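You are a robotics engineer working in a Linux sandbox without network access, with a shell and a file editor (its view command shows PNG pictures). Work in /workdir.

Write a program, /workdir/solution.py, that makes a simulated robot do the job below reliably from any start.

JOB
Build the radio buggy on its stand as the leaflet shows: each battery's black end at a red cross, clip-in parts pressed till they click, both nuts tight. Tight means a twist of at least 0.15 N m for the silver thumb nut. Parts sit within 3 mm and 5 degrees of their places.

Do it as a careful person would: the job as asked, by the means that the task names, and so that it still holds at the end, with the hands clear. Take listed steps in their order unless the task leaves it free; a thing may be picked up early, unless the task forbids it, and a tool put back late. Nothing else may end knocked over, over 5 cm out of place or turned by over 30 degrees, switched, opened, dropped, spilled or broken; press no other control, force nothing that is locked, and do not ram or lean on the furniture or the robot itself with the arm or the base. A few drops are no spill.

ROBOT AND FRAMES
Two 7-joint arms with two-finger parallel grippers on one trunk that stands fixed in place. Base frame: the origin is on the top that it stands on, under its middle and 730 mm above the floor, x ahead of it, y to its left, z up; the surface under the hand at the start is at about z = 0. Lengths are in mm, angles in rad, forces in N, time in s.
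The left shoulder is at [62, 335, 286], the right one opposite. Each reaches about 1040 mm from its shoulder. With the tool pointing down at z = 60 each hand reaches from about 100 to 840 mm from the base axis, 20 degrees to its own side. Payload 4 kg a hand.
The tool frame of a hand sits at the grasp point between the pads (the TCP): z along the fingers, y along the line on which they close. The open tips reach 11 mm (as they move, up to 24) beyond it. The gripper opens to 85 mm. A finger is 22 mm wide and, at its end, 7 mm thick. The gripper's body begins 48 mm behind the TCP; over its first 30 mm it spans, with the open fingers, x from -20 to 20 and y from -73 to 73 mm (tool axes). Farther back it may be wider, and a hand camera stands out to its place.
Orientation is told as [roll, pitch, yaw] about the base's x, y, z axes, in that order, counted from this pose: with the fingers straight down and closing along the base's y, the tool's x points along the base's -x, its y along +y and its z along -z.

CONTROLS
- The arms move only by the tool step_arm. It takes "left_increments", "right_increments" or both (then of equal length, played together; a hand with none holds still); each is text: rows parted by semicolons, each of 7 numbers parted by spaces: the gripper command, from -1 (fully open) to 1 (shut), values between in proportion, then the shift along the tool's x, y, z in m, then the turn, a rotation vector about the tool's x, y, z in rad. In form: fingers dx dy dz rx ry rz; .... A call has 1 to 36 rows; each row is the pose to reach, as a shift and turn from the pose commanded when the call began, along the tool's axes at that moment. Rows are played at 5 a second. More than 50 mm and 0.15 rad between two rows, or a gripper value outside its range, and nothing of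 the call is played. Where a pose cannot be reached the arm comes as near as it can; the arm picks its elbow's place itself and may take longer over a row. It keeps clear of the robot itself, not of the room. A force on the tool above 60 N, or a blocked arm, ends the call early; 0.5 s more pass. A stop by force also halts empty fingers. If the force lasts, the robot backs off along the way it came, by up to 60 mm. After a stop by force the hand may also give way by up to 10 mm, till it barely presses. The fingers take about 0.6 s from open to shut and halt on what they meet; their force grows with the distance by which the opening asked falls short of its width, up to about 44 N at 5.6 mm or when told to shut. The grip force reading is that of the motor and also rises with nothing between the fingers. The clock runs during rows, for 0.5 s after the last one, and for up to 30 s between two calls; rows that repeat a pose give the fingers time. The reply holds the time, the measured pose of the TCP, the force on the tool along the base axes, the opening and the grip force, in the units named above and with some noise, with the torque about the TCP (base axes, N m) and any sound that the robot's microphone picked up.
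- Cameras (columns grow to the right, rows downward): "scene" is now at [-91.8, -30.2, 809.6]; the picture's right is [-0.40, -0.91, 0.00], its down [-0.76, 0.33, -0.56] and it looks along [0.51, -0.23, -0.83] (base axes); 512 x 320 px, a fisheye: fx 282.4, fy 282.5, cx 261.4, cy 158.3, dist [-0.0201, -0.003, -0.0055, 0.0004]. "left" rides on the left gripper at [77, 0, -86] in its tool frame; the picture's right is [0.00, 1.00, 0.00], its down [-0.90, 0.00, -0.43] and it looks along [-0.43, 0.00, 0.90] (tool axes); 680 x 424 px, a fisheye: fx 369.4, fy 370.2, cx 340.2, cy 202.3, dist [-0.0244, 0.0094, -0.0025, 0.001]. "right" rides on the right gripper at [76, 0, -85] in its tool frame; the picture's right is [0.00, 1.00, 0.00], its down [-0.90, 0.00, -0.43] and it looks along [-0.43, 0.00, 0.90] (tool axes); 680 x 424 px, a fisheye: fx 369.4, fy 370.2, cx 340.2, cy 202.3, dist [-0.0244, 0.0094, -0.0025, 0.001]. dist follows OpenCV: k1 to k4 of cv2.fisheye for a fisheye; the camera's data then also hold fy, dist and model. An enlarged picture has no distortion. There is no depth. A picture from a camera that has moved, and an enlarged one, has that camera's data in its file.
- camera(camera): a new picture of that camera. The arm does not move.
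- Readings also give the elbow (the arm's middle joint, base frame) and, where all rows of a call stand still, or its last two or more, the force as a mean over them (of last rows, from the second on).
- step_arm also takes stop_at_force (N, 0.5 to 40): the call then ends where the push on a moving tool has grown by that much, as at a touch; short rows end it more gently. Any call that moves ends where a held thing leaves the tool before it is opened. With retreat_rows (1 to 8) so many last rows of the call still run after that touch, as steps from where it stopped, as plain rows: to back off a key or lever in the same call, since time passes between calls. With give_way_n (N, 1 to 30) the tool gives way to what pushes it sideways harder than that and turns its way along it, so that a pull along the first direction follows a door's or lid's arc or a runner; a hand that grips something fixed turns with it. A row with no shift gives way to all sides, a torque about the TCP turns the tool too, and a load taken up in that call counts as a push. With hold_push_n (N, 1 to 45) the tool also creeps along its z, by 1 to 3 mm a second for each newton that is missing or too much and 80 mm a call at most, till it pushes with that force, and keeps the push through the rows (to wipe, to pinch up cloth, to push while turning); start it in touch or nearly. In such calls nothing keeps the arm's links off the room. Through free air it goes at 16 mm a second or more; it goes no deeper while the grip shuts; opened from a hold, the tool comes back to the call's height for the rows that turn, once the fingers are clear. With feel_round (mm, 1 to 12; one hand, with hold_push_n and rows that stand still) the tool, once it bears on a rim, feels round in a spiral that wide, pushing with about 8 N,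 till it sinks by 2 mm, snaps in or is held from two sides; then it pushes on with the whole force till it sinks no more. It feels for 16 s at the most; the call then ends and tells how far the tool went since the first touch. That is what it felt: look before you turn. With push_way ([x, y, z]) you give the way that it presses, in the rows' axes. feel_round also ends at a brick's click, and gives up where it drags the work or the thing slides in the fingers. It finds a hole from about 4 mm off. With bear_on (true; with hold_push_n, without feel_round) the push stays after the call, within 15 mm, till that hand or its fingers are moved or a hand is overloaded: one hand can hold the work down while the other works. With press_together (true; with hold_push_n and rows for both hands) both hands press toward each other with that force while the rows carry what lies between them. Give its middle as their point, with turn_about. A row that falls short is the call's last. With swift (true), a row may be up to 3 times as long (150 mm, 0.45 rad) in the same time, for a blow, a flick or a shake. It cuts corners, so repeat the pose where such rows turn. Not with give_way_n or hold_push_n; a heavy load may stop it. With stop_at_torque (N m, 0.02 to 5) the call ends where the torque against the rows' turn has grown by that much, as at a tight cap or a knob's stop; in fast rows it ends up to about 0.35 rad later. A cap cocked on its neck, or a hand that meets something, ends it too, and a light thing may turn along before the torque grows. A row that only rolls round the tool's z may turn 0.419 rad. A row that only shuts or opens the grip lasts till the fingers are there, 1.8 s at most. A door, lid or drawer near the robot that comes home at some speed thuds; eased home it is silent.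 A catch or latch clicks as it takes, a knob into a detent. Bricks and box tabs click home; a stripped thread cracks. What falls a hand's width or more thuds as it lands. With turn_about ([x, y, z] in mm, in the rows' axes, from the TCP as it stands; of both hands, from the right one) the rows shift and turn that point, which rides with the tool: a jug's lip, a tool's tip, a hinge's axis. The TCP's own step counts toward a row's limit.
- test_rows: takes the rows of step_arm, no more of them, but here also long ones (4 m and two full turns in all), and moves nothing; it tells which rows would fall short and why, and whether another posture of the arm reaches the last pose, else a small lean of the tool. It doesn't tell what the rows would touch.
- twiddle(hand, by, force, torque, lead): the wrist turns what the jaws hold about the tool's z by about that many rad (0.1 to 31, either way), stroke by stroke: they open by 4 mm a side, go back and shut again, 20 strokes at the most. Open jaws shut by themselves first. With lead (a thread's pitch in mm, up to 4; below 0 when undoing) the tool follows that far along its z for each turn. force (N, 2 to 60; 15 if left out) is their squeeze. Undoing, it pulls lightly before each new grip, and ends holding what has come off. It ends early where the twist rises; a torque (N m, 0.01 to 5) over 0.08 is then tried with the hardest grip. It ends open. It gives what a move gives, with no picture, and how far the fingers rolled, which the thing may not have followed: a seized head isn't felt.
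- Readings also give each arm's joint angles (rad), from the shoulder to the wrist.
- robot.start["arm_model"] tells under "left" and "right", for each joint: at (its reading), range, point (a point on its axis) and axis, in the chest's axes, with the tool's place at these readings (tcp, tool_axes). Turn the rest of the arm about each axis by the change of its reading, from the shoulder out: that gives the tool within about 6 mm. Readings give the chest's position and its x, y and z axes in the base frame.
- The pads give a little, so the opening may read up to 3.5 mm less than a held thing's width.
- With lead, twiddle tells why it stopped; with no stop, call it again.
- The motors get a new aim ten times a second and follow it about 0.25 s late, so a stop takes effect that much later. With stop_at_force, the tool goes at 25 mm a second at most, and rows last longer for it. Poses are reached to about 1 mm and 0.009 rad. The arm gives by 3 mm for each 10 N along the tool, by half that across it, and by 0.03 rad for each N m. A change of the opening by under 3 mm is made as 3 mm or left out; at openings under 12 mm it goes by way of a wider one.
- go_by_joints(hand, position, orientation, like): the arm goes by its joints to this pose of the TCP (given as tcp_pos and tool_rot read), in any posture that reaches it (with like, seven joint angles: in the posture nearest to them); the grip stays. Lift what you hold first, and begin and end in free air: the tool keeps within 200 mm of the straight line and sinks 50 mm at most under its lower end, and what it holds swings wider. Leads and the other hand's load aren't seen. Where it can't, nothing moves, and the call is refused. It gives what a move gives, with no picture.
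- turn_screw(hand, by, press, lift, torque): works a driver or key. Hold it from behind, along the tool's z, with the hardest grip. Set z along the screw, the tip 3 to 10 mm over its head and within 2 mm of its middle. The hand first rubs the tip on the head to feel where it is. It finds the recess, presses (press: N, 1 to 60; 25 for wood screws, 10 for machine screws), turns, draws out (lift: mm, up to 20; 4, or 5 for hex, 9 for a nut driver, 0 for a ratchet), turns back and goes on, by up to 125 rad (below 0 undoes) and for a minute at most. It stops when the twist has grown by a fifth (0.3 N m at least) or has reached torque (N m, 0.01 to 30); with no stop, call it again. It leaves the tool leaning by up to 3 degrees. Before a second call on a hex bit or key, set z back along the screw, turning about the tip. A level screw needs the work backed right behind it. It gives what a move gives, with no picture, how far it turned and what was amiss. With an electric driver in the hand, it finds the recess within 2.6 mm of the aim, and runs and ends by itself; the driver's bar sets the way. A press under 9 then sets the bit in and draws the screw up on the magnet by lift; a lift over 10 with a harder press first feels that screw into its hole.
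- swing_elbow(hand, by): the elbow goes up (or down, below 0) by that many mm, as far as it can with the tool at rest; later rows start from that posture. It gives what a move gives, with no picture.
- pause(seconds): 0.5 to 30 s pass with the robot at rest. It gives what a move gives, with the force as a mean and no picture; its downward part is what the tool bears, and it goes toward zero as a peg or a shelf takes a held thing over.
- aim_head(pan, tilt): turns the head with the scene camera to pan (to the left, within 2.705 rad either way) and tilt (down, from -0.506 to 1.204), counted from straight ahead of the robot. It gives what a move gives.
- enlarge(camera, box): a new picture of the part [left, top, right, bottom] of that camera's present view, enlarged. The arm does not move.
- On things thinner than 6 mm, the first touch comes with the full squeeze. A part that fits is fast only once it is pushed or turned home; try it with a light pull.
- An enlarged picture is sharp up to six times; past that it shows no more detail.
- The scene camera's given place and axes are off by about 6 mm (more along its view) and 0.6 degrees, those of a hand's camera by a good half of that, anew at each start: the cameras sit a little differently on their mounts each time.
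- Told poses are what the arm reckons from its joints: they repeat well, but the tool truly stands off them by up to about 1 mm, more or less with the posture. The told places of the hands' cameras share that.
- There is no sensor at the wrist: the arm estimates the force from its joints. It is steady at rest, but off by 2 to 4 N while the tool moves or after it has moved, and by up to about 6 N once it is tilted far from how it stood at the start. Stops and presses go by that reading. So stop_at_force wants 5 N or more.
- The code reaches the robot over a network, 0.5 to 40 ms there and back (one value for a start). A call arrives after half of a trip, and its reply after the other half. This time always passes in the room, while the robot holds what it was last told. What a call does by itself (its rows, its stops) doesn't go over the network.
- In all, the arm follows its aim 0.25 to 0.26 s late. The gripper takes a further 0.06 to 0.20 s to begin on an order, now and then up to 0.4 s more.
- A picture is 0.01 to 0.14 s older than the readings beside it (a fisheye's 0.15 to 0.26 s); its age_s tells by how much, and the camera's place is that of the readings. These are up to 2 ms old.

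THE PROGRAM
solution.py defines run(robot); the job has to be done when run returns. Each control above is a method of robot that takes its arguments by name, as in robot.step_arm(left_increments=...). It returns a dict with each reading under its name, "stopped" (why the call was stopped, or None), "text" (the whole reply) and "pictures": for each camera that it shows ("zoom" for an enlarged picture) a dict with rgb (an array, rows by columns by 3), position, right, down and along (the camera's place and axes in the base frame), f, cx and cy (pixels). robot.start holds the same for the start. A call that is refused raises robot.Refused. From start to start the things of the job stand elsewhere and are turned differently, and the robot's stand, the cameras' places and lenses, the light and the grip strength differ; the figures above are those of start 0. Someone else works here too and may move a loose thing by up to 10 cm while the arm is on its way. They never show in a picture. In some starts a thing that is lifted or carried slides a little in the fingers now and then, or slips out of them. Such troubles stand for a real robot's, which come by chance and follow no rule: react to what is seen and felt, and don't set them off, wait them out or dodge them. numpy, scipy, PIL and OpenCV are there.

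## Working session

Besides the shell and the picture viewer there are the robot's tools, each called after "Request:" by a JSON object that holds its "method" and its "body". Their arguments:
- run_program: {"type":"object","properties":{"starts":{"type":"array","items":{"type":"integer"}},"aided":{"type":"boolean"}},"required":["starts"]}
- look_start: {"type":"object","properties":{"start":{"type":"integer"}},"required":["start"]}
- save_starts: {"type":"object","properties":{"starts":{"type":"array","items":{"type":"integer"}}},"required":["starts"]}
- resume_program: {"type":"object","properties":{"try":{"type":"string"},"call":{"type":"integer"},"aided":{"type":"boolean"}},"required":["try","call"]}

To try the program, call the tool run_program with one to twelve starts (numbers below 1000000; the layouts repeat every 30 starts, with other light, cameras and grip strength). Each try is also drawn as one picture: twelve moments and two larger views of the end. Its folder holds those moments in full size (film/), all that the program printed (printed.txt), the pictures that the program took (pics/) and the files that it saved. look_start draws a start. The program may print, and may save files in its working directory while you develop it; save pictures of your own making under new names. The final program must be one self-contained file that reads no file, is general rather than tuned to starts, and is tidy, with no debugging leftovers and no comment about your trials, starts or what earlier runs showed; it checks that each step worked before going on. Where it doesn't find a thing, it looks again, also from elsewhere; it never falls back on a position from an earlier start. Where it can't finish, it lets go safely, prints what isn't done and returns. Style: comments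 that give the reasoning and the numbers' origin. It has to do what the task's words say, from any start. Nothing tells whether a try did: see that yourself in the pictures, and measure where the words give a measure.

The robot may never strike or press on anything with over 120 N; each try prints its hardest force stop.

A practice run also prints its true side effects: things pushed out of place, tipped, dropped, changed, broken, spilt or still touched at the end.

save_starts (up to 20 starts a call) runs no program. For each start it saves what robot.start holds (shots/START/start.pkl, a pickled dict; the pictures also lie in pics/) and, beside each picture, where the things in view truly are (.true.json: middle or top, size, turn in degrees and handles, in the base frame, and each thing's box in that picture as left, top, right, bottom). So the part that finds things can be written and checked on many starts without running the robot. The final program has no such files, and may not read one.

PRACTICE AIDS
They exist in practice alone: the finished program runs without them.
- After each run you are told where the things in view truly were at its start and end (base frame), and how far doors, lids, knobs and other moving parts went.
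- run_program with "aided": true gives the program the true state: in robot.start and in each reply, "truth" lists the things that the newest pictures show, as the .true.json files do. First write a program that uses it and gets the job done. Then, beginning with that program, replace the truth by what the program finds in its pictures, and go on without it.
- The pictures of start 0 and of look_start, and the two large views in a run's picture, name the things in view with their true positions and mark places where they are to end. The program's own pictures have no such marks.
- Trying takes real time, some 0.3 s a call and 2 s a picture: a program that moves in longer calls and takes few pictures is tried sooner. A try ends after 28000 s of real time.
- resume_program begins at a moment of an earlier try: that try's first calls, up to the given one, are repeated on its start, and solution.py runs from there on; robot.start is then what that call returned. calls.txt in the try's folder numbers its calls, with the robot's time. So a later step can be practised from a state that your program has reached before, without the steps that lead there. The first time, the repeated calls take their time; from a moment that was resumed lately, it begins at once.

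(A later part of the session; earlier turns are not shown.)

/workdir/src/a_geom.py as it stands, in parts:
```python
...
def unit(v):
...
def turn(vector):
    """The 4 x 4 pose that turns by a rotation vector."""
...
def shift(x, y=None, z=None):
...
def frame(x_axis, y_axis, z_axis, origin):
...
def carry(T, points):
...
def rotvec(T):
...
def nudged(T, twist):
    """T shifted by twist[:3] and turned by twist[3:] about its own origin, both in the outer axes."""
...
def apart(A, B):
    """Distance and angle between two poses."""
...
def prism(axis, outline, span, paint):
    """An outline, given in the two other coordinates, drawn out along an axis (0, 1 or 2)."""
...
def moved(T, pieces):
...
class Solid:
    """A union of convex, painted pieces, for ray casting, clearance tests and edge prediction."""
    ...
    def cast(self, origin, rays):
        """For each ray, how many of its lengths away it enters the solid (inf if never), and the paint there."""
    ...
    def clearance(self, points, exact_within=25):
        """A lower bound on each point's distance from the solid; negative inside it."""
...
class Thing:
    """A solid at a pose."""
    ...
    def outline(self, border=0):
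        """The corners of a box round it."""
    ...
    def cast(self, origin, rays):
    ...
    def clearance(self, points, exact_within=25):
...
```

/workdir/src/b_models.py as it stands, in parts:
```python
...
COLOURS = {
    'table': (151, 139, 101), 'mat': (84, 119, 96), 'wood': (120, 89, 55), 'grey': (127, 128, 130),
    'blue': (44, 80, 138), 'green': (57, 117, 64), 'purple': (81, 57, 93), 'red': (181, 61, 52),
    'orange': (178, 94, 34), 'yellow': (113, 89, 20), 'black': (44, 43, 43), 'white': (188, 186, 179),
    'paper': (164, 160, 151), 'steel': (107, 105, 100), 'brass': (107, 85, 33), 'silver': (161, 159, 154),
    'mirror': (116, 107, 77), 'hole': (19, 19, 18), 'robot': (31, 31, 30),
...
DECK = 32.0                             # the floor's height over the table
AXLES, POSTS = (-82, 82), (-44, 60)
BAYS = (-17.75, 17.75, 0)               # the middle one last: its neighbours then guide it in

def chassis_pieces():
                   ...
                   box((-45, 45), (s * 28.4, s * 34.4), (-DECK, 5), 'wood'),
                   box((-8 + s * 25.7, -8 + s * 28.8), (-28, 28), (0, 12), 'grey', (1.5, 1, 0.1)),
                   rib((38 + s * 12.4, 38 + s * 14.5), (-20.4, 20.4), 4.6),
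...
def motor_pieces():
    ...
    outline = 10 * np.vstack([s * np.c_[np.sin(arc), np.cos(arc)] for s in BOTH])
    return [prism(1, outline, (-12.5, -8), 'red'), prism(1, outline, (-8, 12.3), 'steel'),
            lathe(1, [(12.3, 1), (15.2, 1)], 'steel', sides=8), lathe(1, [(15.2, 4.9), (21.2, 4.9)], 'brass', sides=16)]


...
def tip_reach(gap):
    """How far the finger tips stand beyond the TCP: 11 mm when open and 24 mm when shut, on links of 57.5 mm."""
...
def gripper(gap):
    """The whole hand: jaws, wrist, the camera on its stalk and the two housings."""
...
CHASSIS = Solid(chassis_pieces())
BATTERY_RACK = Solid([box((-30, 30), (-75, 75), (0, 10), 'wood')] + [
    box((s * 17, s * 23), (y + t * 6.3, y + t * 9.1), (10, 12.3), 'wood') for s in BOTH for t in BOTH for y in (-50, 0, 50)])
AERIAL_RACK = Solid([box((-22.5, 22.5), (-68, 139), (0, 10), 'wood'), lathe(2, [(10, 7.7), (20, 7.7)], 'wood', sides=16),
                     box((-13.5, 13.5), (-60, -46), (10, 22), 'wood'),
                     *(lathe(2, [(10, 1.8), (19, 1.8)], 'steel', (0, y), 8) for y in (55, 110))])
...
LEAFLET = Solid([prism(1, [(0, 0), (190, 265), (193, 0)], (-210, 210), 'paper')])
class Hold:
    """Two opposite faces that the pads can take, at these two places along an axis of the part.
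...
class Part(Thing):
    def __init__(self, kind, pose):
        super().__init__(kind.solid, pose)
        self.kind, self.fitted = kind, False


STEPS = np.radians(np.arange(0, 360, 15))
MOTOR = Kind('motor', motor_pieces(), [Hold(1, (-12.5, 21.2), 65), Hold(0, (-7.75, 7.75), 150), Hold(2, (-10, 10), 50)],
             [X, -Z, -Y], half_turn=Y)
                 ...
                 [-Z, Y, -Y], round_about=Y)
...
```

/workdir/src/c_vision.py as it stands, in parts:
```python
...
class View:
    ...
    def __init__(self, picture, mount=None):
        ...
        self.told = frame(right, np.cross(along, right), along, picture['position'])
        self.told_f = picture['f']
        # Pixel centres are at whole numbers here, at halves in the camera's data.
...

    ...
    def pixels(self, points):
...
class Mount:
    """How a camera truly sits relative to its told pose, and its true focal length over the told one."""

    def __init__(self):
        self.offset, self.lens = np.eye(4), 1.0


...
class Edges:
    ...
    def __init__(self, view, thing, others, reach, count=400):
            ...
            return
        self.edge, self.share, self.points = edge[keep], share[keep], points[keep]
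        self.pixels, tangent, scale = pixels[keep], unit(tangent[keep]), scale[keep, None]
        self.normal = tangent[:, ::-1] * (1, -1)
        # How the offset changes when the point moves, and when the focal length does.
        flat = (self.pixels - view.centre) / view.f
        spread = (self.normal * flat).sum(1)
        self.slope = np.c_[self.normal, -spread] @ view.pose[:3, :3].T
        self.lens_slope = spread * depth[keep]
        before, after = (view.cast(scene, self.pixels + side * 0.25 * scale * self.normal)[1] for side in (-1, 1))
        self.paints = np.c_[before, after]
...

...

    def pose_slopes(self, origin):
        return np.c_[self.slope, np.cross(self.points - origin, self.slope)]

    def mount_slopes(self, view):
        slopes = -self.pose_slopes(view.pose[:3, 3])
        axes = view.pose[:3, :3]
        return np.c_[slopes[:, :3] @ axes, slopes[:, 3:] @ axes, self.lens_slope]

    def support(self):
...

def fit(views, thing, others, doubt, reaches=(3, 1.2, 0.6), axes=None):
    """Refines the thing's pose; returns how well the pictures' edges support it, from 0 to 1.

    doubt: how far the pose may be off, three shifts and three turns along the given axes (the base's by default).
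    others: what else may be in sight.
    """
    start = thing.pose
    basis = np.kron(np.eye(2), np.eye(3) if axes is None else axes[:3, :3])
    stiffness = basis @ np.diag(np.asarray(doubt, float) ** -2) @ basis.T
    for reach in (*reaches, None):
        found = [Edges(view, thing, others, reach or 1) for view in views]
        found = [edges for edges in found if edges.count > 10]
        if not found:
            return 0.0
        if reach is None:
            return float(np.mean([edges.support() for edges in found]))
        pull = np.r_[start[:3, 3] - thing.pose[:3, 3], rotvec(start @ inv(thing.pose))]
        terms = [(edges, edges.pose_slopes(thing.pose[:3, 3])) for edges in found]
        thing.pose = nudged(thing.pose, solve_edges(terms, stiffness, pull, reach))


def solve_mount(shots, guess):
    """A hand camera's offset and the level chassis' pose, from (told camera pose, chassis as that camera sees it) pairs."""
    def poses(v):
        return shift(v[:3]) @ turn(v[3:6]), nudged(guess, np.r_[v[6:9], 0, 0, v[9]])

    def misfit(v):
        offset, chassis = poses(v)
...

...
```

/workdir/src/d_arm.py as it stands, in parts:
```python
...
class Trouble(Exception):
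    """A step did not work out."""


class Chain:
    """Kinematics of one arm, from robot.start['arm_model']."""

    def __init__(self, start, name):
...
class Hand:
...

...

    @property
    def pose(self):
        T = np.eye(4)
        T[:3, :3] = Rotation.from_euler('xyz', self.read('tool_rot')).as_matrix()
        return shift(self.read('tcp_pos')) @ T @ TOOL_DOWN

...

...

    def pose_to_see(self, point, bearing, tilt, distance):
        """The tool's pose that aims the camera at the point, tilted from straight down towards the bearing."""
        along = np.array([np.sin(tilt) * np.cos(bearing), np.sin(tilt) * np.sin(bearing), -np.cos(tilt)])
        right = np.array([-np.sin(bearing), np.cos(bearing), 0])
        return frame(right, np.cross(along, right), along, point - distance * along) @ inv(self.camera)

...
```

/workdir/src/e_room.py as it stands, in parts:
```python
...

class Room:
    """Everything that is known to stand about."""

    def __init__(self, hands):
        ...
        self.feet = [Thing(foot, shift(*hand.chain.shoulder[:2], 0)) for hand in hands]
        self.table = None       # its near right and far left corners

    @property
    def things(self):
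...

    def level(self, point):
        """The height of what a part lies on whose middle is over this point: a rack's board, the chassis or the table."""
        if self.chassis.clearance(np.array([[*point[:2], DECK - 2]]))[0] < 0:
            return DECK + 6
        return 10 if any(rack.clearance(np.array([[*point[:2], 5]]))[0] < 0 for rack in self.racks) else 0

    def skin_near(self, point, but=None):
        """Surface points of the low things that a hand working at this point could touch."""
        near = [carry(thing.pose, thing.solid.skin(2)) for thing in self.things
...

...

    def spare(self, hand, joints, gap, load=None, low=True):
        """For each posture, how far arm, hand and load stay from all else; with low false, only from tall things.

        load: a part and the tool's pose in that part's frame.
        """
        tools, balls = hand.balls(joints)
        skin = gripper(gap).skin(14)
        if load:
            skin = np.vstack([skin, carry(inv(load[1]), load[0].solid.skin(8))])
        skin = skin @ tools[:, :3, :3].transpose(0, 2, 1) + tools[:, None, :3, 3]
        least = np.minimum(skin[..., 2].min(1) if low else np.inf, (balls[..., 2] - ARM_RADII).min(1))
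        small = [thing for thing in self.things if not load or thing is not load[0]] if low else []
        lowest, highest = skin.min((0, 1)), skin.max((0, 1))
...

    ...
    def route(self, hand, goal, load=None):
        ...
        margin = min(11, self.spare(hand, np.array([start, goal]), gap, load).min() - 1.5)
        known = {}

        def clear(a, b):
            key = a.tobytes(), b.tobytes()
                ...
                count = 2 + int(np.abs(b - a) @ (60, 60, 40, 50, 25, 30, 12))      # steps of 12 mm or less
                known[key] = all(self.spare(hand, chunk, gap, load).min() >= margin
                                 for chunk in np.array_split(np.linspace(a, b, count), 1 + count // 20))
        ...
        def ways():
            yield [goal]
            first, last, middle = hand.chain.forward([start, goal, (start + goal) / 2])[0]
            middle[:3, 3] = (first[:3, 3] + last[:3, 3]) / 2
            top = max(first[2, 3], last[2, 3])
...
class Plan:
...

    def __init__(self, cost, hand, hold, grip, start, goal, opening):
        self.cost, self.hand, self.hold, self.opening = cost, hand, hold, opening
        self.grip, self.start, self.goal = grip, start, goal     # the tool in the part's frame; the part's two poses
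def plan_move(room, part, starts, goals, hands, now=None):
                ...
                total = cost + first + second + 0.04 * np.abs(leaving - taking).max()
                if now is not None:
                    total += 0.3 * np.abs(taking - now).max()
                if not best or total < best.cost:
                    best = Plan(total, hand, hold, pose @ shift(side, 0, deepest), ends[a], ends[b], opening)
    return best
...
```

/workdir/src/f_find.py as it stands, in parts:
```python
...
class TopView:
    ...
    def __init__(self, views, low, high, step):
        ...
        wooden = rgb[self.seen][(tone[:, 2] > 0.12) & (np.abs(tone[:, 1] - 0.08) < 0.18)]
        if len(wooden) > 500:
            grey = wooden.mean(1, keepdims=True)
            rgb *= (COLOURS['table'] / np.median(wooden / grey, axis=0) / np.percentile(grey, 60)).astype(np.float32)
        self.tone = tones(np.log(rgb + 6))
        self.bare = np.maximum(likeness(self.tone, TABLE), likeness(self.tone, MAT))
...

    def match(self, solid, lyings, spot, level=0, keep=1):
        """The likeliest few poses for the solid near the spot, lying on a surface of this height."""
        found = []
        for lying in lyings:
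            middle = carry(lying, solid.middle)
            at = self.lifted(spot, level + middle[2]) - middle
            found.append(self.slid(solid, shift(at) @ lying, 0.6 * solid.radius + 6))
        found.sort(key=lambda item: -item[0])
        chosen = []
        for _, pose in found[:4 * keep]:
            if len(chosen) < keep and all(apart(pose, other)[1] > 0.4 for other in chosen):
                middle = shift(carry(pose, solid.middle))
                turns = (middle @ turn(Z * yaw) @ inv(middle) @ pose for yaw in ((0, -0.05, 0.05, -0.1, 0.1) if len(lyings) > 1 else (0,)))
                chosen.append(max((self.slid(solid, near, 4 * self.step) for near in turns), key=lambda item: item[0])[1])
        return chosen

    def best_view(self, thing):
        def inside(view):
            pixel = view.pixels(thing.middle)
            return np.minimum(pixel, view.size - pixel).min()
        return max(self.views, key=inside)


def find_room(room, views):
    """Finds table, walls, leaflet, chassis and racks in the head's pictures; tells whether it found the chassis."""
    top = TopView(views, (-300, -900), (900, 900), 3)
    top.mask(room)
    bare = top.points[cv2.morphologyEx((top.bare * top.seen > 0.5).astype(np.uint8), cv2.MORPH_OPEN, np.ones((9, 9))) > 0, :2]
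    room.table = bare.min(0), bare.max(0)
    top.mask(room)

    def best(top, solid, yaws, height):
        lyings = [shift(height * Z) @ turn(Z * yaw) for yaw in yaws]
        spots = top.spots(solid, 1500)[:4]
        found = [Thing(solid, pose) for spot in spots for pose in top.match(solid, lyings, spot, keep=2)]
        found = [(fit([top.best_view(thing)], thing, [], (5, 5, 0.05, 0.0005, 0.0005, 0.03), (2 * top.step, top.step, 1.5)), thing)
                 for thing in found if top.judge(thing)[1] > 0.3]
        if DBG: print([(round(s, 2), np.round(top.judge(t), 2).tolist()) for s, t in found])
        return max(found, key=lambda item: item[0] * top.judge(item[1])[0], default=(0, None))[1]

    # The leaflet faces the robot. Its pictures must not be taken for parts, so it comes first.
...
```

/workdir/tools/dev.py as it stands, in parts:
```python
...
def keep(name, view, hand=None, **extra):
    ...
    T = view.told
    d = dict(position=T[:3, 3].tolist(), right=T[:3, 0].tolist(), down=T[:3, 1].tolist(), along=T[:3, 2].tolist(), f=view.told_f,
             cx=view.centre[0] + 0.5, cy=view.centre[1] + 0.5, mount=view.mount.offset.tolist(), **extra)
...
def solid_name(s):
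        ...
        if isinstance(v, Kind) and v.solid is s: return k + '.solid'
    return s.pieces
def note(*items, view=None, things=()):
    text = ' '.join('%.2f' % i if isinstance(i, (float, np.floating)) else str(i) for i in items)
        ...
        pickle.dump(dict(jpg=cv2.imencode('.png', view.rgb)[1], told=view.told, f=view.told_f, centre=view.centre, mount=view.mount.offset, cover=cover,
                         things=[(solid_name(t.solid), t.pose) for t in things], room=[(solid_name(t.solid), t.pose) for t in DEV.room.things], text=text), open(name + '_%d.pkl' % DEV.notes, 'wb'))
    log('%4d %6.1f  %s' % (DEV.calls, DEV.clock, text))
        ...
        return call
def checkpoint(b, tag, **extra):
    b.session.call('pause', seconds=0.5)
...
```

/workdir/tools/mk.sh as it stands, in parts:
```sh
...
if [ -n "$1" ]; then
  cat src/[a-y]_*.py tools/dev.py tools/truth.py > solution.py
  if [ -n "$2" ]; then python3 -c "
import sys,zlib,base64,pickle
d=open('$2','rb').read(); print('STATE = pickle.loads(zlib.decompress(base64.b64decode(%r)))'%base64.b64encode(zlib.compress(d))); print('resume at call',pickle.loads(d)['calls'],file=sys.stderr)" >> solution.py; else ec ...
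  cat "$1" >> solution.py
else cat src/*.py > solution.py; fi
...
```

```bash
cd /workdir && python3 - <<'E'
import re
def sub(f,a,b,n=1):
    s=open(f).read(); assert s.count(a)>=1,(f,a); open(f,'w').write(s.replace(a,b) if n==0 else s.replace(a,b,n))
# growth nuisance in the edge fit
f='src/c_vision.py'
sub(f,"""        # How the offset changes when the point moves, and when the focal length does.
        flat = (self.pixels - view.centre) / view.f
        spread = (self.normal * flat).sum(1)
        self.slope = np.c_[self.normal, -spread] @ view.pose[:3, :3].T
        self.lens_slope = spread * depth[keep]
""","""        # How the offset changes when the point moves, and when all faces of the thing move outwards.
        flat = (self.pixels - view.centre) / view.f
        self.slope = np.c_[self.normal, -(self.normal * flat).sum(1)] @ view.pose[:3, :3].T
        a, b = solid.sides[edge[keep]].transpose(1, 0, 2) @ thing.pose[:3, :3].T
        self.growth_slope = (self.slope * (a + b)).sum(1) / np.maximum(1 + (a * b).sum(1), 0.5)
""")
sub(f,"self.edge, self.share, self.points = edge[keep], share[keep], points[keep]","self.points = points[keep]")
sub(f,"""    def pose_slopes(self, origin):
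        return np.c_[self.slope, np.cross(self.points - origin, self.slope)]

    def mount_slopes(self, view):
        slopes = -self.pose_slopes(view.pose[:3, 3])
        axes = view.pose[:3, :3]
        return np.c_[slopes[:, :3] @ axes, slopes[:, 3:] @ axes, self.lens_slope]
""","""    def slopes(self, origin):
        \"\"\"How the offsets change with three shifts, three turns about the origin, and growth.\"\"\"
        return np.c_[self.slope, np.cross(self.points - origin, self.slope), self.growth_slope]
""")
s=open(f).read(); a=s.index('def fit('); b=s.index('def solve_mount')
s=s[:a]+'''def fit(views, thing, others, doubt, reaches=(3, 1.2, 0.6), axes=None):
    """Refines the thing's pose; returns how well the pictures' edges support it, from 0 to 1.

    doubt: how far its middle may be off and how far it may be turned, along the given axes (the base's by default).
    others: what else may be in sight.
    """
    centred = shift(thing.solid.middle)
    start = thing.pose @ centred
    basis = np.eye(7)
    if axes is not None:
        basis[:6, :6] = np.kron(np.eye(2), axes[:3, :3])
    # Model errors and blur make a thing look some 0.2 mm stouter or slimmer, which must not be taken for its distance.
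    stiffness = basis @ np.diag(np.r_[doubt, 0.2] ** -2) @ basis.T
    for reach in (*reaches, None):
        found = [Edges(view, thing, others, reach or 1) for view in views]
        found = [edges for edges in found if edges.count > 10]
        if not found:
            return 0.0
        if reach is None:
            return float(np.mean([edges.support() for edges in found]))
        pose = thing.pose @ centred
        pull = np.r_[start[:3, 3] - pose[:3, 3], rotvec(start @ inv(pose)), 0]
        terms = [(edges, edges.slopes(pose[:3, 3])) for edges in found]
        thing.pose = nudged(pose, solve_edges(terms, stiffness, pull, reach)[:6]) @ inv(centred)


'''+s[b:]
open(f,'w').write(s)
sub(f,"""        self.told_f = picture['f']""","""        self.f = picture['f']""")
sub(f,"""    @property
    def f(self):
        return self.told_f * self.mount.lens

""","")
sub(f,'''    """How a camera truly sits relative to its told pose, and its true focal length over the told one."""

    def __init__(self):
        self.offset, self.lens = np.eye(4), 1.0''','''    """How a camera truly sits relative to its told pose, and the gains that take the colour cast out of its pictures."""

    def __init__(self):
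        self.offset, self.gains = np.eye(4), np.ones(3)''')
sub('tools/dev.py','view.told_f','view.f',0)
f='src/b_models.py'
sub(f,"(-12.5, -8), 'red'), prism(1, outline, (-8, 12.3)","(-12.6, -8), 'red'), prism(1, outline, (-8, 12.3)")
sub(f,"[(15.2, 4.9), (21.2, 4.9)]","[(15.2, 4.9), (21.4, 4.9)]")
sub(f,"Hold(1, (-12.5, 21.2), 65)","Hold(1, (-12.6, 21.4), 65)")
sub(f,"12.8","13",0)
sub(f,"""        self.kind, self.fitted = kind, False""","""        self.kind, self.support = kind, 0.0""")
f='src/e_room.py'
sub(f,"def spare(self, hand, joints, gap, load=None, low=True):","def spare(self, hand, joints, gap, load=None, low=True, floor=0):")
sub(f,"""        load: a part and the tool's pose in that part's frame.
        \"\"\"
        tools, balls = hand.balls(joints)
        skin = gripper(gap).skin(14)
        if load:
            skin = np.vstack([skin, carry(inv(load[1]), load[0].solid.skin(8))])
        skin = skin @ tools[:, :3, :3].transpose(0, 2, 1) + tools[:, None, :3, 3]
        least = np.minimum(skin[..., 2].min(1) if low else np.inf, (balls[..., 2] - ARM_RADII).min(1))
""","""        load: a part and the tool's pose in that part's frame. floor: a height that counts as the table's.
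        \"\"\"
        tools, balls = hand.balls(joints)
        skin = hand_skin(gap, load) @ tools[:, :3, :3].transpose(0, 2, 1) + tools[:, None, :3, 3]
        least = np.minimum(skin[..., 2].min(1) - floor if low else np.inf, (balls[..., 2] - ARM_RADII).min(1))
""")
sub(f,"""class Room:
""","""def hand_skin(gap, load):
    \"\"\"Points all over the hand and its load, in the tool's frame.\"\"\"
    return np.vstack([gripper(gap).skin(14), *([carry(inv(load[1]), load[0].solid.skin(8))] if load else [])])


class Room:
""")
sub(f,"""        known = {}

        def clear""","""        # It does not sag below both ends, nor needlessly below 50 mm: a part may lie where none was seen.
        first, last, middle = hand.chain.forward([start, goal, (start + goal) / 2])[0]
        floor = np.clip(min(carry(end, hand_skin(gap, load))[:, 2].min() for end in (first, last)) - 20, 0, 50)
        known = {}

        def clear""")
sub(f,"all(self.spare(hand, chunk, gap, load).min() >= margin","all(self.spare(hand, chunk, gap, load, floor=floor).min() >= margin")
sub(f,"""            first, last, middle = hand.chain.forward([start, goal, (start + goal) / 2])[0]
            middle[:3, 3]""","""            middle[:3, 3]""")
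sub(f,"""        self.table = None       # its near right and far left corners
""","""        self.table = None       # its near right and far left corners
        self.misses = []        # poses of the tool in which a grip has failed
""")
sub(f,"""                if now is not None:
""","""                tool = ends[a] @ pose @ shift(side, 0, deepest)
                total += sum(1.5 for miss in room.misses if np.all(np.less(apart(tool, miss), (15, 0.35))))
                if now is not None:
""")
f='src/d_arm.py'
sub(f,'''    def pose_to_see(self, point, bearing, tilt, distance):
        """The tool's pose that aims the camera at the point, tilted from straight down towards the bearing."""''','''    def pose_to_see(self, point, bearing, tilt, distance, above=0):
        """The tool's pose from which the camera sees the point, along a line tilted from straight down towards the bearing.

        above: the angle by which the point lies above the picture's middle, away from the fingers.
        """''')
sub(f,"along, point - distance * along) @ inv(self.camera)","along, point - distance * along) @ turn(-X * above) @ inv(self.camera)")
E
cat > /tmp/t.py <<'E'
exec(open('/workdir/tools/offline.py').read())
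room,H=setup(0); h=H[0]; P=np.array([300.,0,0])
for ab in (0,0.17):
    T=h.pose_to_see(P,0,0,320,ab); C=T@h.camera; print(carry(inv(C),P), np.degrees(lean(T)), T[:3,3])
E
python3 /tmp/t.py
```

```text
[  0.   0. 320.] 25.409415123877288 [331.89  -0.17 209.31]
[  0.   -54.14 315.39] 15.669136705653935 [350.16  -0.17 216.3 ]
```

```bash
cd /workdir && python3 - <<'E'
def sub(f,a,b,n=1):
    s=open(f).read(); assert s.count(a)>=1,(f,a); open(f,'w').write(s.replace(a,b) if n==0 else s.replace(a,b,n))
f='src/f_find.py'
s=open(f).read()
a=s.index('    def match(self, solid'); 
s=s[:a]+'''    def match(self, solid, lyings, spot, level=0, keep=1):
        """The likeliest few distinct poses for the solid near the spot, lying on a surface of this height."""
        found = []
        for lying in lyings:
            middle = carry(lying, solid.middle)
            at = self.lifted(spot, level + middle[2]) - middle
            found.append(self.slid(solid, shift(at) @ lying, 0.6 * solid.radius + 6))
        found.sort(key=lambda item: -item[0])
        chosen = []
        for score, pose in found:
            if len(chosen) < keep and score > 0.7 * found[0][0] and all(apart(pose, other)[1] > 0.6 for other in chosen):
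                middle = shift(carry(pose, solid.middle))
                turns = (middle @ turn(Z * yaw) @ inv(middle) @ pose for yaw in (0, -0.05, 0.05, -0.1, 0.1))
                chosen.append(max((self.slid(solid, near, 4 * self.step) for near in turns), key=lambda item: item[0])[1])
        return chosen

    def best_view(self, thing):
        def inside(view):
            pixel = view.pixels(thing.middle)
            return np.minimum(pixel, view.size - pixel).min()
        return max(self.views, key=inside)

    def fixture(self, solid, yaws, height=0, spots=None):
        """The best match for a large thing that stands upright, or None."""
        lyings = [shift(height * Z) @ turn(Z * yaw) for yaw in yaws]
        spots = self.spots(solid, 1500)[:4] if spots is None else spots
        found = [Thing(solid, pose) for spot in spots for pose in self.match(solid, lyings, spot, keep=2)]
        found = [(fit([self.best_view(thing)], thing, [], (5, 5, 0.05, 0.0005, 0.0005, 0.03), (2 * self.step + 2, 2.5, 1.2)), thing)
                 for thing in found if self.judge(thing)[1] > 0.3]
        return max(found, key=lambda item: item[0] ** 2 * self.judge(item[1])[0], default=(0, None))[1]


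def find_room(room, views):
    """Finds table, walls, leaflet, chassis and racks in the head's pictures."""
    del room.furniture[1:]
    room.table = None
    top = TopView(views, (-300, -900), (900, 900), 3)
    top.mask(room)
    bare = top.points[cv2.morphologyEx((top.bare * top.seen > 0.5).astype(np.uint8), cv2.MORPH_OPEN, np.ones((9, 9))) > 0, :2]
    room.table = bare.min(0), bare.max(0)
    # The leaflet faces the robot. Its pictures must not be taken for things, so it comes first.
    coarse = TopView(views, *room.table, 8)
    coarse.mask(room)
    room.furniture += filter(None, [coarse.fixture(LEAFLET, np.arange(-0.8, 0.81, 0.2))])
    top.mask(room)
    found = []
    for solid, height in ((CHASSIS, DECK), (BATTERY_RACK, 0), (AERIAL_RACK, 0)):
        found.append(top.fixture(solid, STEPS, height))
        if found[-1] is not None:
            top.explain(found[-1])
    room.chassis, room.racks = found[0], list(filter(None, found[1:]))
    # The table stands in a corner. From 780 mm along the back wall, a window sill juts 65 mm out of it.
    back, left = room.table[1]
    room.furniture += [Thing(Solid([box(*spans, 'robot')]), np.eye(4)) for spans in (
        ((-400, 1000), (left, left + 300), (0, 1200)), ((back, back + 300), (-1200, 1200), (0, 1200)),
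        ((back - 65, back + 300), (-1200, left - 780), (165, 275)))]


def top_view(room, view, point, reach):
    """A hand's picture of the table within reach of the point."""
    top = TopView([view], point - reach, point + reach, round(max(0.8, reach / 170), 1))
    top.mask(room)
    return top


def lying_doubt(part, shift_, turn_):
    """How a part that lies on a level surface may be off."""
    spins = part.kind.round_about is not None and abs(part.pose[2, :3] @ part.kind.round_about) > 0.9
    return shift_, shift_, 0.3, 0.004, 0.004, 0.001 if spins else turn_


def find_parts(top, room, wanted, guesses):
    """Parts of the wanted kinds in the view. The clearest match is taken first, and nothing else is seen in its place."""
    wanted, matches, found = list(wanted), [], []
    for kind in dict.fromkeys(wanted):
        for spot in top.spots(kind.solid, 60):
            level = room.level(top.lifted(spot, 20))
            matches += [Part(kind, pose) for pose in top.match(kind.solid, kind.lyings, spot, level, keep=4)]
    matches = [part for part in matches if top.judge(part)[1] > 0.15] + list(guesses)
    for part in matches:
        part.support = fit(top.views, part, room.things, lying_doubt(part, 2, 0.05), (3, 1.5, 0.8))
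    while True:
        judged = [(*top.judge(part), part) for part in matches if part.kind in wanted]
        if DBG: print(*['%s s%.0f q%.2f v%.2f r%.2f E%.2f %s' % (p.kind.name, a, b, c, d, p.support, p.middle.round()) for a, b, c, d, p in judged], '', sep='\\n')
        judged = [(max(score, 50) * part.support ** 3, part) for score, quality, share, strange, part in judged
                  if (quality > 0.2 or part in guesses) and share > 0.4 and strange < 0.5 and part.support > 0.5]
        if not judged:
            return found
        best = max(judged, key=lambda item: item[0])[1]
        best.info = *top.judge(best), best.support
        matches = [part for _, part in judged if not part.overlaps(best)]
        wanted.remove(best.kind)
        top.explain(best)
        found.append(best)


def examine(room, top, wanted, guesses=()):
    """Brings the room's list of loose parts up to date with the view; returns those found in it."""
    guesses = [*guesses, *(Part(AERIAL, rack.pose @ shift(12 * Z)) for rack in room.racks if rack.solid is AERIAL_RACK)]
    # A part that is only half in sight keeps the pose that it has; the others have to be found anew.
    guesses += [part for part in room.parts if top.covered(part)[2] > 0.75]
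    room.parts = [part for part in room.parts if part not in guesses]
    for thing in room.things:
        top.explain(thing)
    found = find_parts(top, room, wanted, [part for part in guesses if not any(part.overlaps(other) for other in room.parts)])
    room.parts = [part for part in room.parts if not any(part.overlaps(other) for other in found)] + found
    return found


def settle(part, views, others):
    """Fits a part that may be leaning on something, by two views and from many first guesses."""
    dice, centred = np.random.default_rng(0), shift(part.solid.middle)
    level, sight = part.pose, unit(part.middle - views[0].pose[:3, 3])
    part.support = fit(views, part, others, lying_doubt(part, 2, 0.05))
    to_beat = part.support + 0.04
    for k in range(24):
        if part.support > 0.88:
            break
        twist = np.r_[-sight * dice.normal(3, 6), dice.normal(0, (0.2, 0.2, 0.05))] * (k > 0)
        tried = Thing(part.solid, nudged(level @ centred, twist) @ inv(centred))
        support = fit(views, tried, others, (6, 6, 8, 0.15, 0.15, 0.1), (6, 3, 1.5, 0.7))
        if support > to_beat and carry(tried.pose, part.solid.corners)[:, 2].min() > -2:
            part.pose, part.support, to_beat = tried.pose, support, support
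'''
open(f,'w').write(s)
sub(f,"""            rgb *= (COLOURS['table'] / np.median(wooden / grey, axis=0) / np.percentile(grey, 60)).astype(np.float32)
        self.tone = tones(np.log(rgb + 6))""","""            views[0].mount.gains = COLOURS['table'] / np.median(wooden / grey, axis=0) / np.percentile(grey, 60)
        self.tone = tones(np.log(rgb * views[0].mount.gains + 6)).astype(np.float32)""")
sub(f,"if len(wooden) > 500:","if len(wooden) > 0.2 * len(tone):")
f='src/b_models.py'
sub(f,"""        self.kind, self.support = kind, 0.0""","""        self.kind, self.support = kind, 0.0

    def overlaps(self, other):
        \"\"\"Whether the two take up so much of the same room that they cannot both be there.\"\"\"
        return any((a.clearance(carry(b.pose, b.solid.skin(4))) < 1.5).mean() > 0.25 for a, b in ((self, other), (other, self)))

    def pose_like(self, goal):
        \"\"\"Of the poses that leave the part as it is, the one turned most like the goal.\"\"\"
        pose = min((self.pose @ twin for twin in self.kind.twins), key=lambda pose: apart(pose, goal)[1])
        axis = self.kind.round_about
        return pose if axis is None else pose @ turn(axis * (rotvec(inv(pose) @ goal) @ axis))""")
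f='src/e_room.py'
s=open(f).read(); a=s.index('    def level(self'); b=s.index('    def skin_near')
s=s[:a]+'''    def level(self, point):
        """About the height of what a part lies on whose middle is over this point: the table, a rack or the buggy."""
        eye = np.array([*point[:2], 1000])
        rays = BALL * (12, 12, 0) - 1000 * Z
        depths = np.min([thing.cast(eye, rays)[0] for thing in (self.chassis, *self.racks)], axis=0)
        return 1000 * (1 - np.median(np.minimum(depths, 1)))

'''+s[b:]
open(f,'w').write(s)
E
cat > src/g_work.py <<'E'


# ---------------------------------------------------------------- looking about

class Lookout:
    """Uses the cameras to keep the room's picture of things true."""

    def __init__(self, session, room):
        self.session, self.room = session, room

    def park(self):
        for hand in self.room.hands:
            joints = self.room.parking(hand)
            self.room.travel(hand, joints)
            hand.resting = joints

    def get_bearings(self):
        """Finds the room's fixed things with the head, and then more exactly with the hands."""
        room, mount = self.room, Mount()
        # The first look is only good for getting the arms out of the way; later ones are spares.
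        for k, pan in enumerate((0, 0, -0.4, 0.4)):
            self.session.call('aim_head', pan=pan, tilt=1.1)
            find_room(room, [self.session.enlarge('scene', (u, v, u + 190, v + 190), mount) for u in (0, 161, 322) for v in (0, 130)])
            note('room', room.table, *[(t.pose[:3, 3], np.degrees(rotvec(t.pose)[2]).round()) for t in (*room.things, *room.furniture[1:-3])])
            if k and room.chassis is not None and len(room.racks) == 2:
                break
            self.park()
        if room.chassis is None:
            raise Trouble('the chassis is not in sight')
        rough = room.chassis.pose
        for hand in room.hands:
            self.calibrate(hand)
        # The head's camera is off by much the same for all that it saw.
        error = (room.chassis.pose - rough)[:3, 3] * (1, 1, 0)
        room.table = tuple(corner + error[:2] for corner in room.table)
        for thing in (*room.racks, *room.furniture[1:]):
            thing.pose = shift(error) @ thing.pose
        for rack in room.racks:
            top = self.look_down(rack.middle, rack.solid.radius + 40)
            yaw = np.arctan2(rack.pose[1, 0], rack.pose[0, 0])
            rack.pose = (top.fixture(rack.solid, (yaw, yaw + np.pi), spots=[top.lifted(rack.middle, 0)]) or rack).pose
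            note('rack', rack.pose[:3, 3], np.degrees(rotvec(rack.pose)[2]), view=top.views[0], things=[rack])

    def calibrate(self, hand):
        """Finds how the hand's camera truly sits, and the chassis with it, by looking at that from several sides."""
        room, chassis, shots = self.room, self.room.chassis, []
        room.make_way(hand)
        side = np.sign(hand.chain.shoulder[1])
        for bearing, tilt, distance in ((0, 0.45, 230), (-1.5, 0.6, 200), (-3.0, 0.45, 170), (-2.3, 0.2, 240), (1.2, 0.45, 200),
                                        (-0.8, 0.5, 180), (2.3, 0.45, 220)):
            pose = hand.pose_to_see(chassis.pose[:3, 3], side * bearing, tilt, distance)
            joints, _ = room.posture(hand, [pose], FULL_GAP, low=True, like=hand.joints)
            if joints is None or len(shots) == 4:
                continue
            room.travel(hand, joints)
            view = hand.look(chassis.outline())
            seen = Thing(CHASSIS, chassis.pose)
            support = fit([view], seen, [], (8, 8, 8, 0.02, 0.02, 0.03), (10, 5, 2.5, 1.2, 0.6))
            note('calibrate', hand.name, support, seen.pose[:3, 3], view=view, things=[seen])
            if support > 0.5:
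                shots.append((view.told, inv(view.pose) @ seen.pose))
                hand.mount.offset, chassis.pose = solve_mount(shots, chassis.pose)
        note('mount', len(shots), hand.mount.offset[:3, 3], np.degrees(rotvec(hand.mount.offset)), chassis.pose[:3, 3], np.degrees(rotvec(chassis.pose)))
        if len(shots) < 3:
            raise Trouble('the chassis cannot be made out')

    def aim(self, point, sights, distance):
        """Brings a hand's camera to one of the sights (bearing, tilt, cost) that is easily reached and unblocked; returns the hand."""
        room, found = self.room, []
        options = [(cost + 0.4 * np.linalg.norm(hand.chain.shoulder - point) / 200, k, hand, bearing, tilt)
                   for k, (hand, (bearing, tilt, cost)) in enumerate(itertools.product(room.hands, sights))]
        for cost, k, hand, bearing, tilt in sorted(options):
            if found and cost > min(found)[0]:
                break
            pose = hand.pose_to_see(point, bearing, tilt, distance, above=0.17)
            eye = carry(pose, hand.camera[:3, 3])
            rays = point + 25 * BALL * (1, 1, 0) - eye
            blocked = np.any([thing.cast(eye, rays)[0] < 0.9 for thing in (*room.furniture, *room.feet)], axis=0).mean()
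            joints, awkward = room.posture(hand, [pose], FULL_GAP, low=True, margin=20)
            if joints is not None and blocked < 0.5:
                found.append((cost + 4 * blocked + awkward + 0.2 * np.abs(joints - hand.joints).max(), k, hand, joints))
        if not found:
            raise Trouble('no camera can get a look at the place')
        _, _, hand, joints = min(found)
        room.make_way(hand)
        room.travel(hand, joints)
        if hand.asked_gap < FULL_GAP:
            hand.set_gap(FULL_GAP)
        return hand

    def look_down(self, point, reach, slant=0):
        """A top view of all within reach of the point, from as nearly overhead as can be, or else with this slant."""
        sights = [(bearing, tilt, 3 * abs(tilt - slant)) for bearing in STEPS[::2] for tilt in (0, 0.25, 0.5, 0.75)]
        hand = self.aim(point, sights, 330)
        top = top_view(self.room, hand.look(point + reach * BALL * (1, 1, 0)), point, reach + 15)
        return top

    def search(self, needed, wanted, around, slant=0):
        """Looks over the table, outwards from a point, until the needed kinds are all there. Wanted ones are noted on the way."""
        room = self.room
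        (near, right), (far, left) = room.table
        unseen = np.array(list(itertools.product(np.arange(near + 25, far - 20, 30), np.arange(right + 25, left - 20, 30), [0])))
        unseen = unseen[np.min([thing.clearance(unseen + 10 * Z) for thing in (*room.furniture, *room.feet)], axis=0) > 15]
        while len(unseen) and any(needed.count(kind) > sum(part.kind is kind for part in room.parts) for kind in needed):
            worth = np.exp(-np.linalg.norm(unseen - around, axis=1) / 250)
            point = unseen[np.argmax((cdist(unseen, unseen) < 140) @ worth)]
            unseen = unseen[np.linalg.norm(unseen - point, axis=1) > 50]
            try:
                top = self.look_down(point, 200, slant)
            except Trouble as e:
                note('no look', point, e)
                continue
            found = examine(room, top, wanted)
            # Near the picture's rim a part may be cut off, so that does not count as seen.
            inner = int(22 / top.step)
            top.seen = cv2.erode(top.seen.astype(np.uint8), np.ones((2 * inner + 1,) * 2), borderValue=0) > 0
            unseen = unseen[~top.shows_cells(top.cells(unseen))]
            note('search', point, len(unseen), *[(p.kind.name, p.middle.round().tolist(), round(p.support, 2)) for p in found], view=top.views[0], things=found, top=(point, 215))

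    def inspect(self, part, wanted, guesses):
        """Looks closely for a part where it was last seen, and at its neighbours; returns it as it lies now, or None."""
        room = self.room
        room.parts.remove(part)
        point = part.middle
        top = self.look_down(point, part.solid.radius + 60)
        found = examine(room, top, wanted, [part, *guesses])
        note('inspect', part.kind.name, *[(p.kind.name, p.middle.round().tolist(), round(p.support, 2)) for p in found], view=top.views[0], things=found, top=(point, part.solid.radius + 75))
        part = min((other for other in found if other.kind is part.kind), key=lambda other: np.linalg.norm(other.middle - point), default=None)
        if part is None:
            return None
        others = [thing for thing in room.things if thing is not part]
        skin = carry(part.pose, part.solid.skin(4))
        if part.support < 0.7 or min(thing.clearance(skin).min() for thing in others) < 3:
            # One view does not tell how high it is or how it leans. The second is best taken from the open side.
            sights = []
            for bearing in STEPS[::2]:
                line = np.array([0.68 * np.cos(bearing), 0.68 * np.sin(bearing), -0.73])
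                eye = part.middle - 230 * line
                hidden = np.any([thing.cast(eye, skin - eye)[0] < 0.97 for thing in others], axis=0).mean()
                sights += [(bearing, tilt, 4 * hidden + 3 * (0.75 - tilt) + 3 * line @ unit(part.middle - top.eye)) for tilt in (0.75, 0.5)]
            view = self.aim(part.middle, sights, 230).look(part.outline(15))
            before = part.pose, part.support
            settle(part, [top.views[0], view], others)
            note('settle', before[1], part.support, part.middle, np.degrees(rotvec(part.pose @ inv(before[0]))), view=view, things=[part])
        return part
E
cat > src/h_build.py <<'E'


# ---------------------------------------------------------------- the work

class Step:
    """A part's place in the chassis' frame.

    entry: the height over that place from which it has to be well in line. rest: how high over it it comes to rest
    before it is pressed or screwed home. let_go: the height at which the fingers leave it, where they have no room further down.
    """

    def __init__(self, kind, place, entry, clips=True, rest=1.2, let_go=0):
        self.kind, self.place, self.entry, self.clips, self.rest, self.let_go = kind, place, entry, clips, rest, let_go


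def leaflet_steps(battery_yaws):
    return [
        Step(MOTOR, shift(-66, -6.5, 13), 4),
        Step(REAR_AXLE, shift(AXLES[0], 0, 13), 10, clips=False, rest=0),
        Step(COVER, shift(-76, 0, 0), 25),
        Step(FRONT_AXLE, shift(AXLES[1], 0, 13), 9, clips=False, rest=0),
        Step(CLAMP, shift(AXLES[1], 0, 0), 6),
        *(Step(BATTERY, shift(BAY_MIDDLE, y, 7) @ turn(Z * yaw), 12, rest=4, let_go=3.5 if y else 9.5) for y, yaw in zip(BAYS, battery_yaws)),
        Step(BUMPER, shift(110, 0, 0), 11),
        Step(RECEIVER, shift(38, 0, 0), 5),
        Step(BODY, shift(0, 0, 32), 16, clips=False, rest=0),
        *(Step(NUT, shift(x, 0, 35), 14, clips=False, rest=4.5) for x in POSTS),
        Step(AERIAL, shift(-76, 13, 35.6), 9),
        Step(WING, shift(-110.4, 0, 0), 35)]


def battery_yaws(view, chassis):
    """For each bay, the turn that brings a battery's black end to the red cross."""
    def redness(x, y):
        tone = tones(sample(view.log, view.pixels(carry(chassis.pose, [(x, y, 0) + 3 * BALL * (1, 1, 0)]))))
        return tone[..., 1].mean()
    note('crosses', [(round(float(redness(BAY_MIDDLE + 16, y)), 2), round(float(redness(BAY_MIDDLE - 16, y)), 2)) for y in BAYS], view=view)
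    return [0 if redness(BAY_MIDDLE + 16, y) > redness(BAY_MIDDLE - 16, y) else np.pi for y in BAYS]


CLIP_FORCE = 27     # N; the stiffest clips need about 20
NUT_TORQUE = 0.3    # N m; twice what is asked, as the wrist feels the twist only to about 0.1
PITCH = 0.8         # of the M5 posts


class Builder:
    def __init__(self, robot):
        self.session = Session(robot)
        self.hands = [Hand(self.session, name) for name in ('left', 'right')]
        self.room = Room(self.hands)
        self.lookout = Lookout(self.session, self.room)
        self.steps = leaflet_steps([0] * len(BAYS))     # those still to do
        self.held = None        # the plan by which a hand holds a part
        self.last_seen = None   # where to begin looking for a part that has gone

    @property
    def wanted(self):
        return [step.kind for step in self.steps]

    def prepare(self):
        lookout, room = self.lookout, self.room
        lookout.get_bearings()
        self.steps = leaflet_steps(battery_yaws(lookout.look_down(room.chassis.pose[:3, 3], 70).views[0], room.chassis))
        self.last_seen = room.chassis.middle
        lookout.search(self.wanted, self.wanted, self.last_seen)

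    def do_next(self):
        """Fits the next part; whatever goes wrong, it begins again with a look at how things are."""
        room, step = self.room, self.steps[0]
        room.misses, self.session.sounds = [], []
        for _ in range(10):
            try:
                part = self.locate(step)
                if not self.sits(part, step, 3, step.rest + 4):
                    self.bring(part, step)
                self.fasten(part, step)
                break
            except Trouble as trouble:
                print(f'{step.kind.name}: {trouble}')
                note('TROUBLE', step.kind.name, trouble)
                self.recover()
        else:
            raise Trouble(f'the {step.kind.name} could not be fitted')
        # From now on it is a piece of the buggy.
        room.chassis = Thing(Solid(room.chassis.solid.pieces + moved(step.place, part.solid.pieces)), room.chassis.pose)
        del self.steps[0]
        room.parts = [other for other in room.parts if other is not part and other.kind in self.wanted]

    # ------------------------------------------------------------ taking

    def locate(self, step):
        """A part for this step, as it lies now."""
        room, kind = self.room, step.kind
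        place = room.chassis.pose @ step.place
        for slant in (0, 0, 0, 0.5, 0.5):
            self.lookout.search([kind] * self.wanted.count(kind), self.wanted, self.last_seen, slant)
            known = [part for part in room.parts if part.kind is kind]
            if known:
                part = min(known, key=lambda part: np.linalg.norm(part.middle - place[:3, 3]))
                self.last_seen = part.middle
                part = self.lookout.inspect(part, self.wanted, [Part(kind, shift(step.rest * Z) @ place)] if self.session.sounds else [])
                if part is not None:
                    return part
        raise Missing(f'the {kind.name} is nowhere to be seen')

    def sits(self, part, step, sideways, above):
        """Whether the part is in its place, within these limits."""
        place = self.room.chassis.pose @ step.place
        pose = part.pose_like(place)
        off = (pose - place)[:3, 3]
        return np.linalg.norm(off[:2]) < sideways and abs(off[2]) < above and apart(pose, place)[1] < 0.025 * above

    def bring(self, part, step):
        """Takes the part, by way of the table if need be, and sets it into its place."""
        room = self.room
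        goal = shift(step.let_go * Z) @ room.chassis.pose @ step.place
        raised = Thing(part.solid, shift(8 * Z) @ part.pose)
        for other in room.parts:
            if other is not part and other.middle[2] > part.middle[2] and raised.clearance(carry(other.pose, other.solid.skin(4))).min() < -1:
                self.clear_away(other)
        hand = None
        for _ in range(6):
            plan = hand and plan_move(room, part, [part.pose], [goal], [hand], hand.joints)
            plan = plan or plan_move(room, part, [part.pose], [goal], self.hands)
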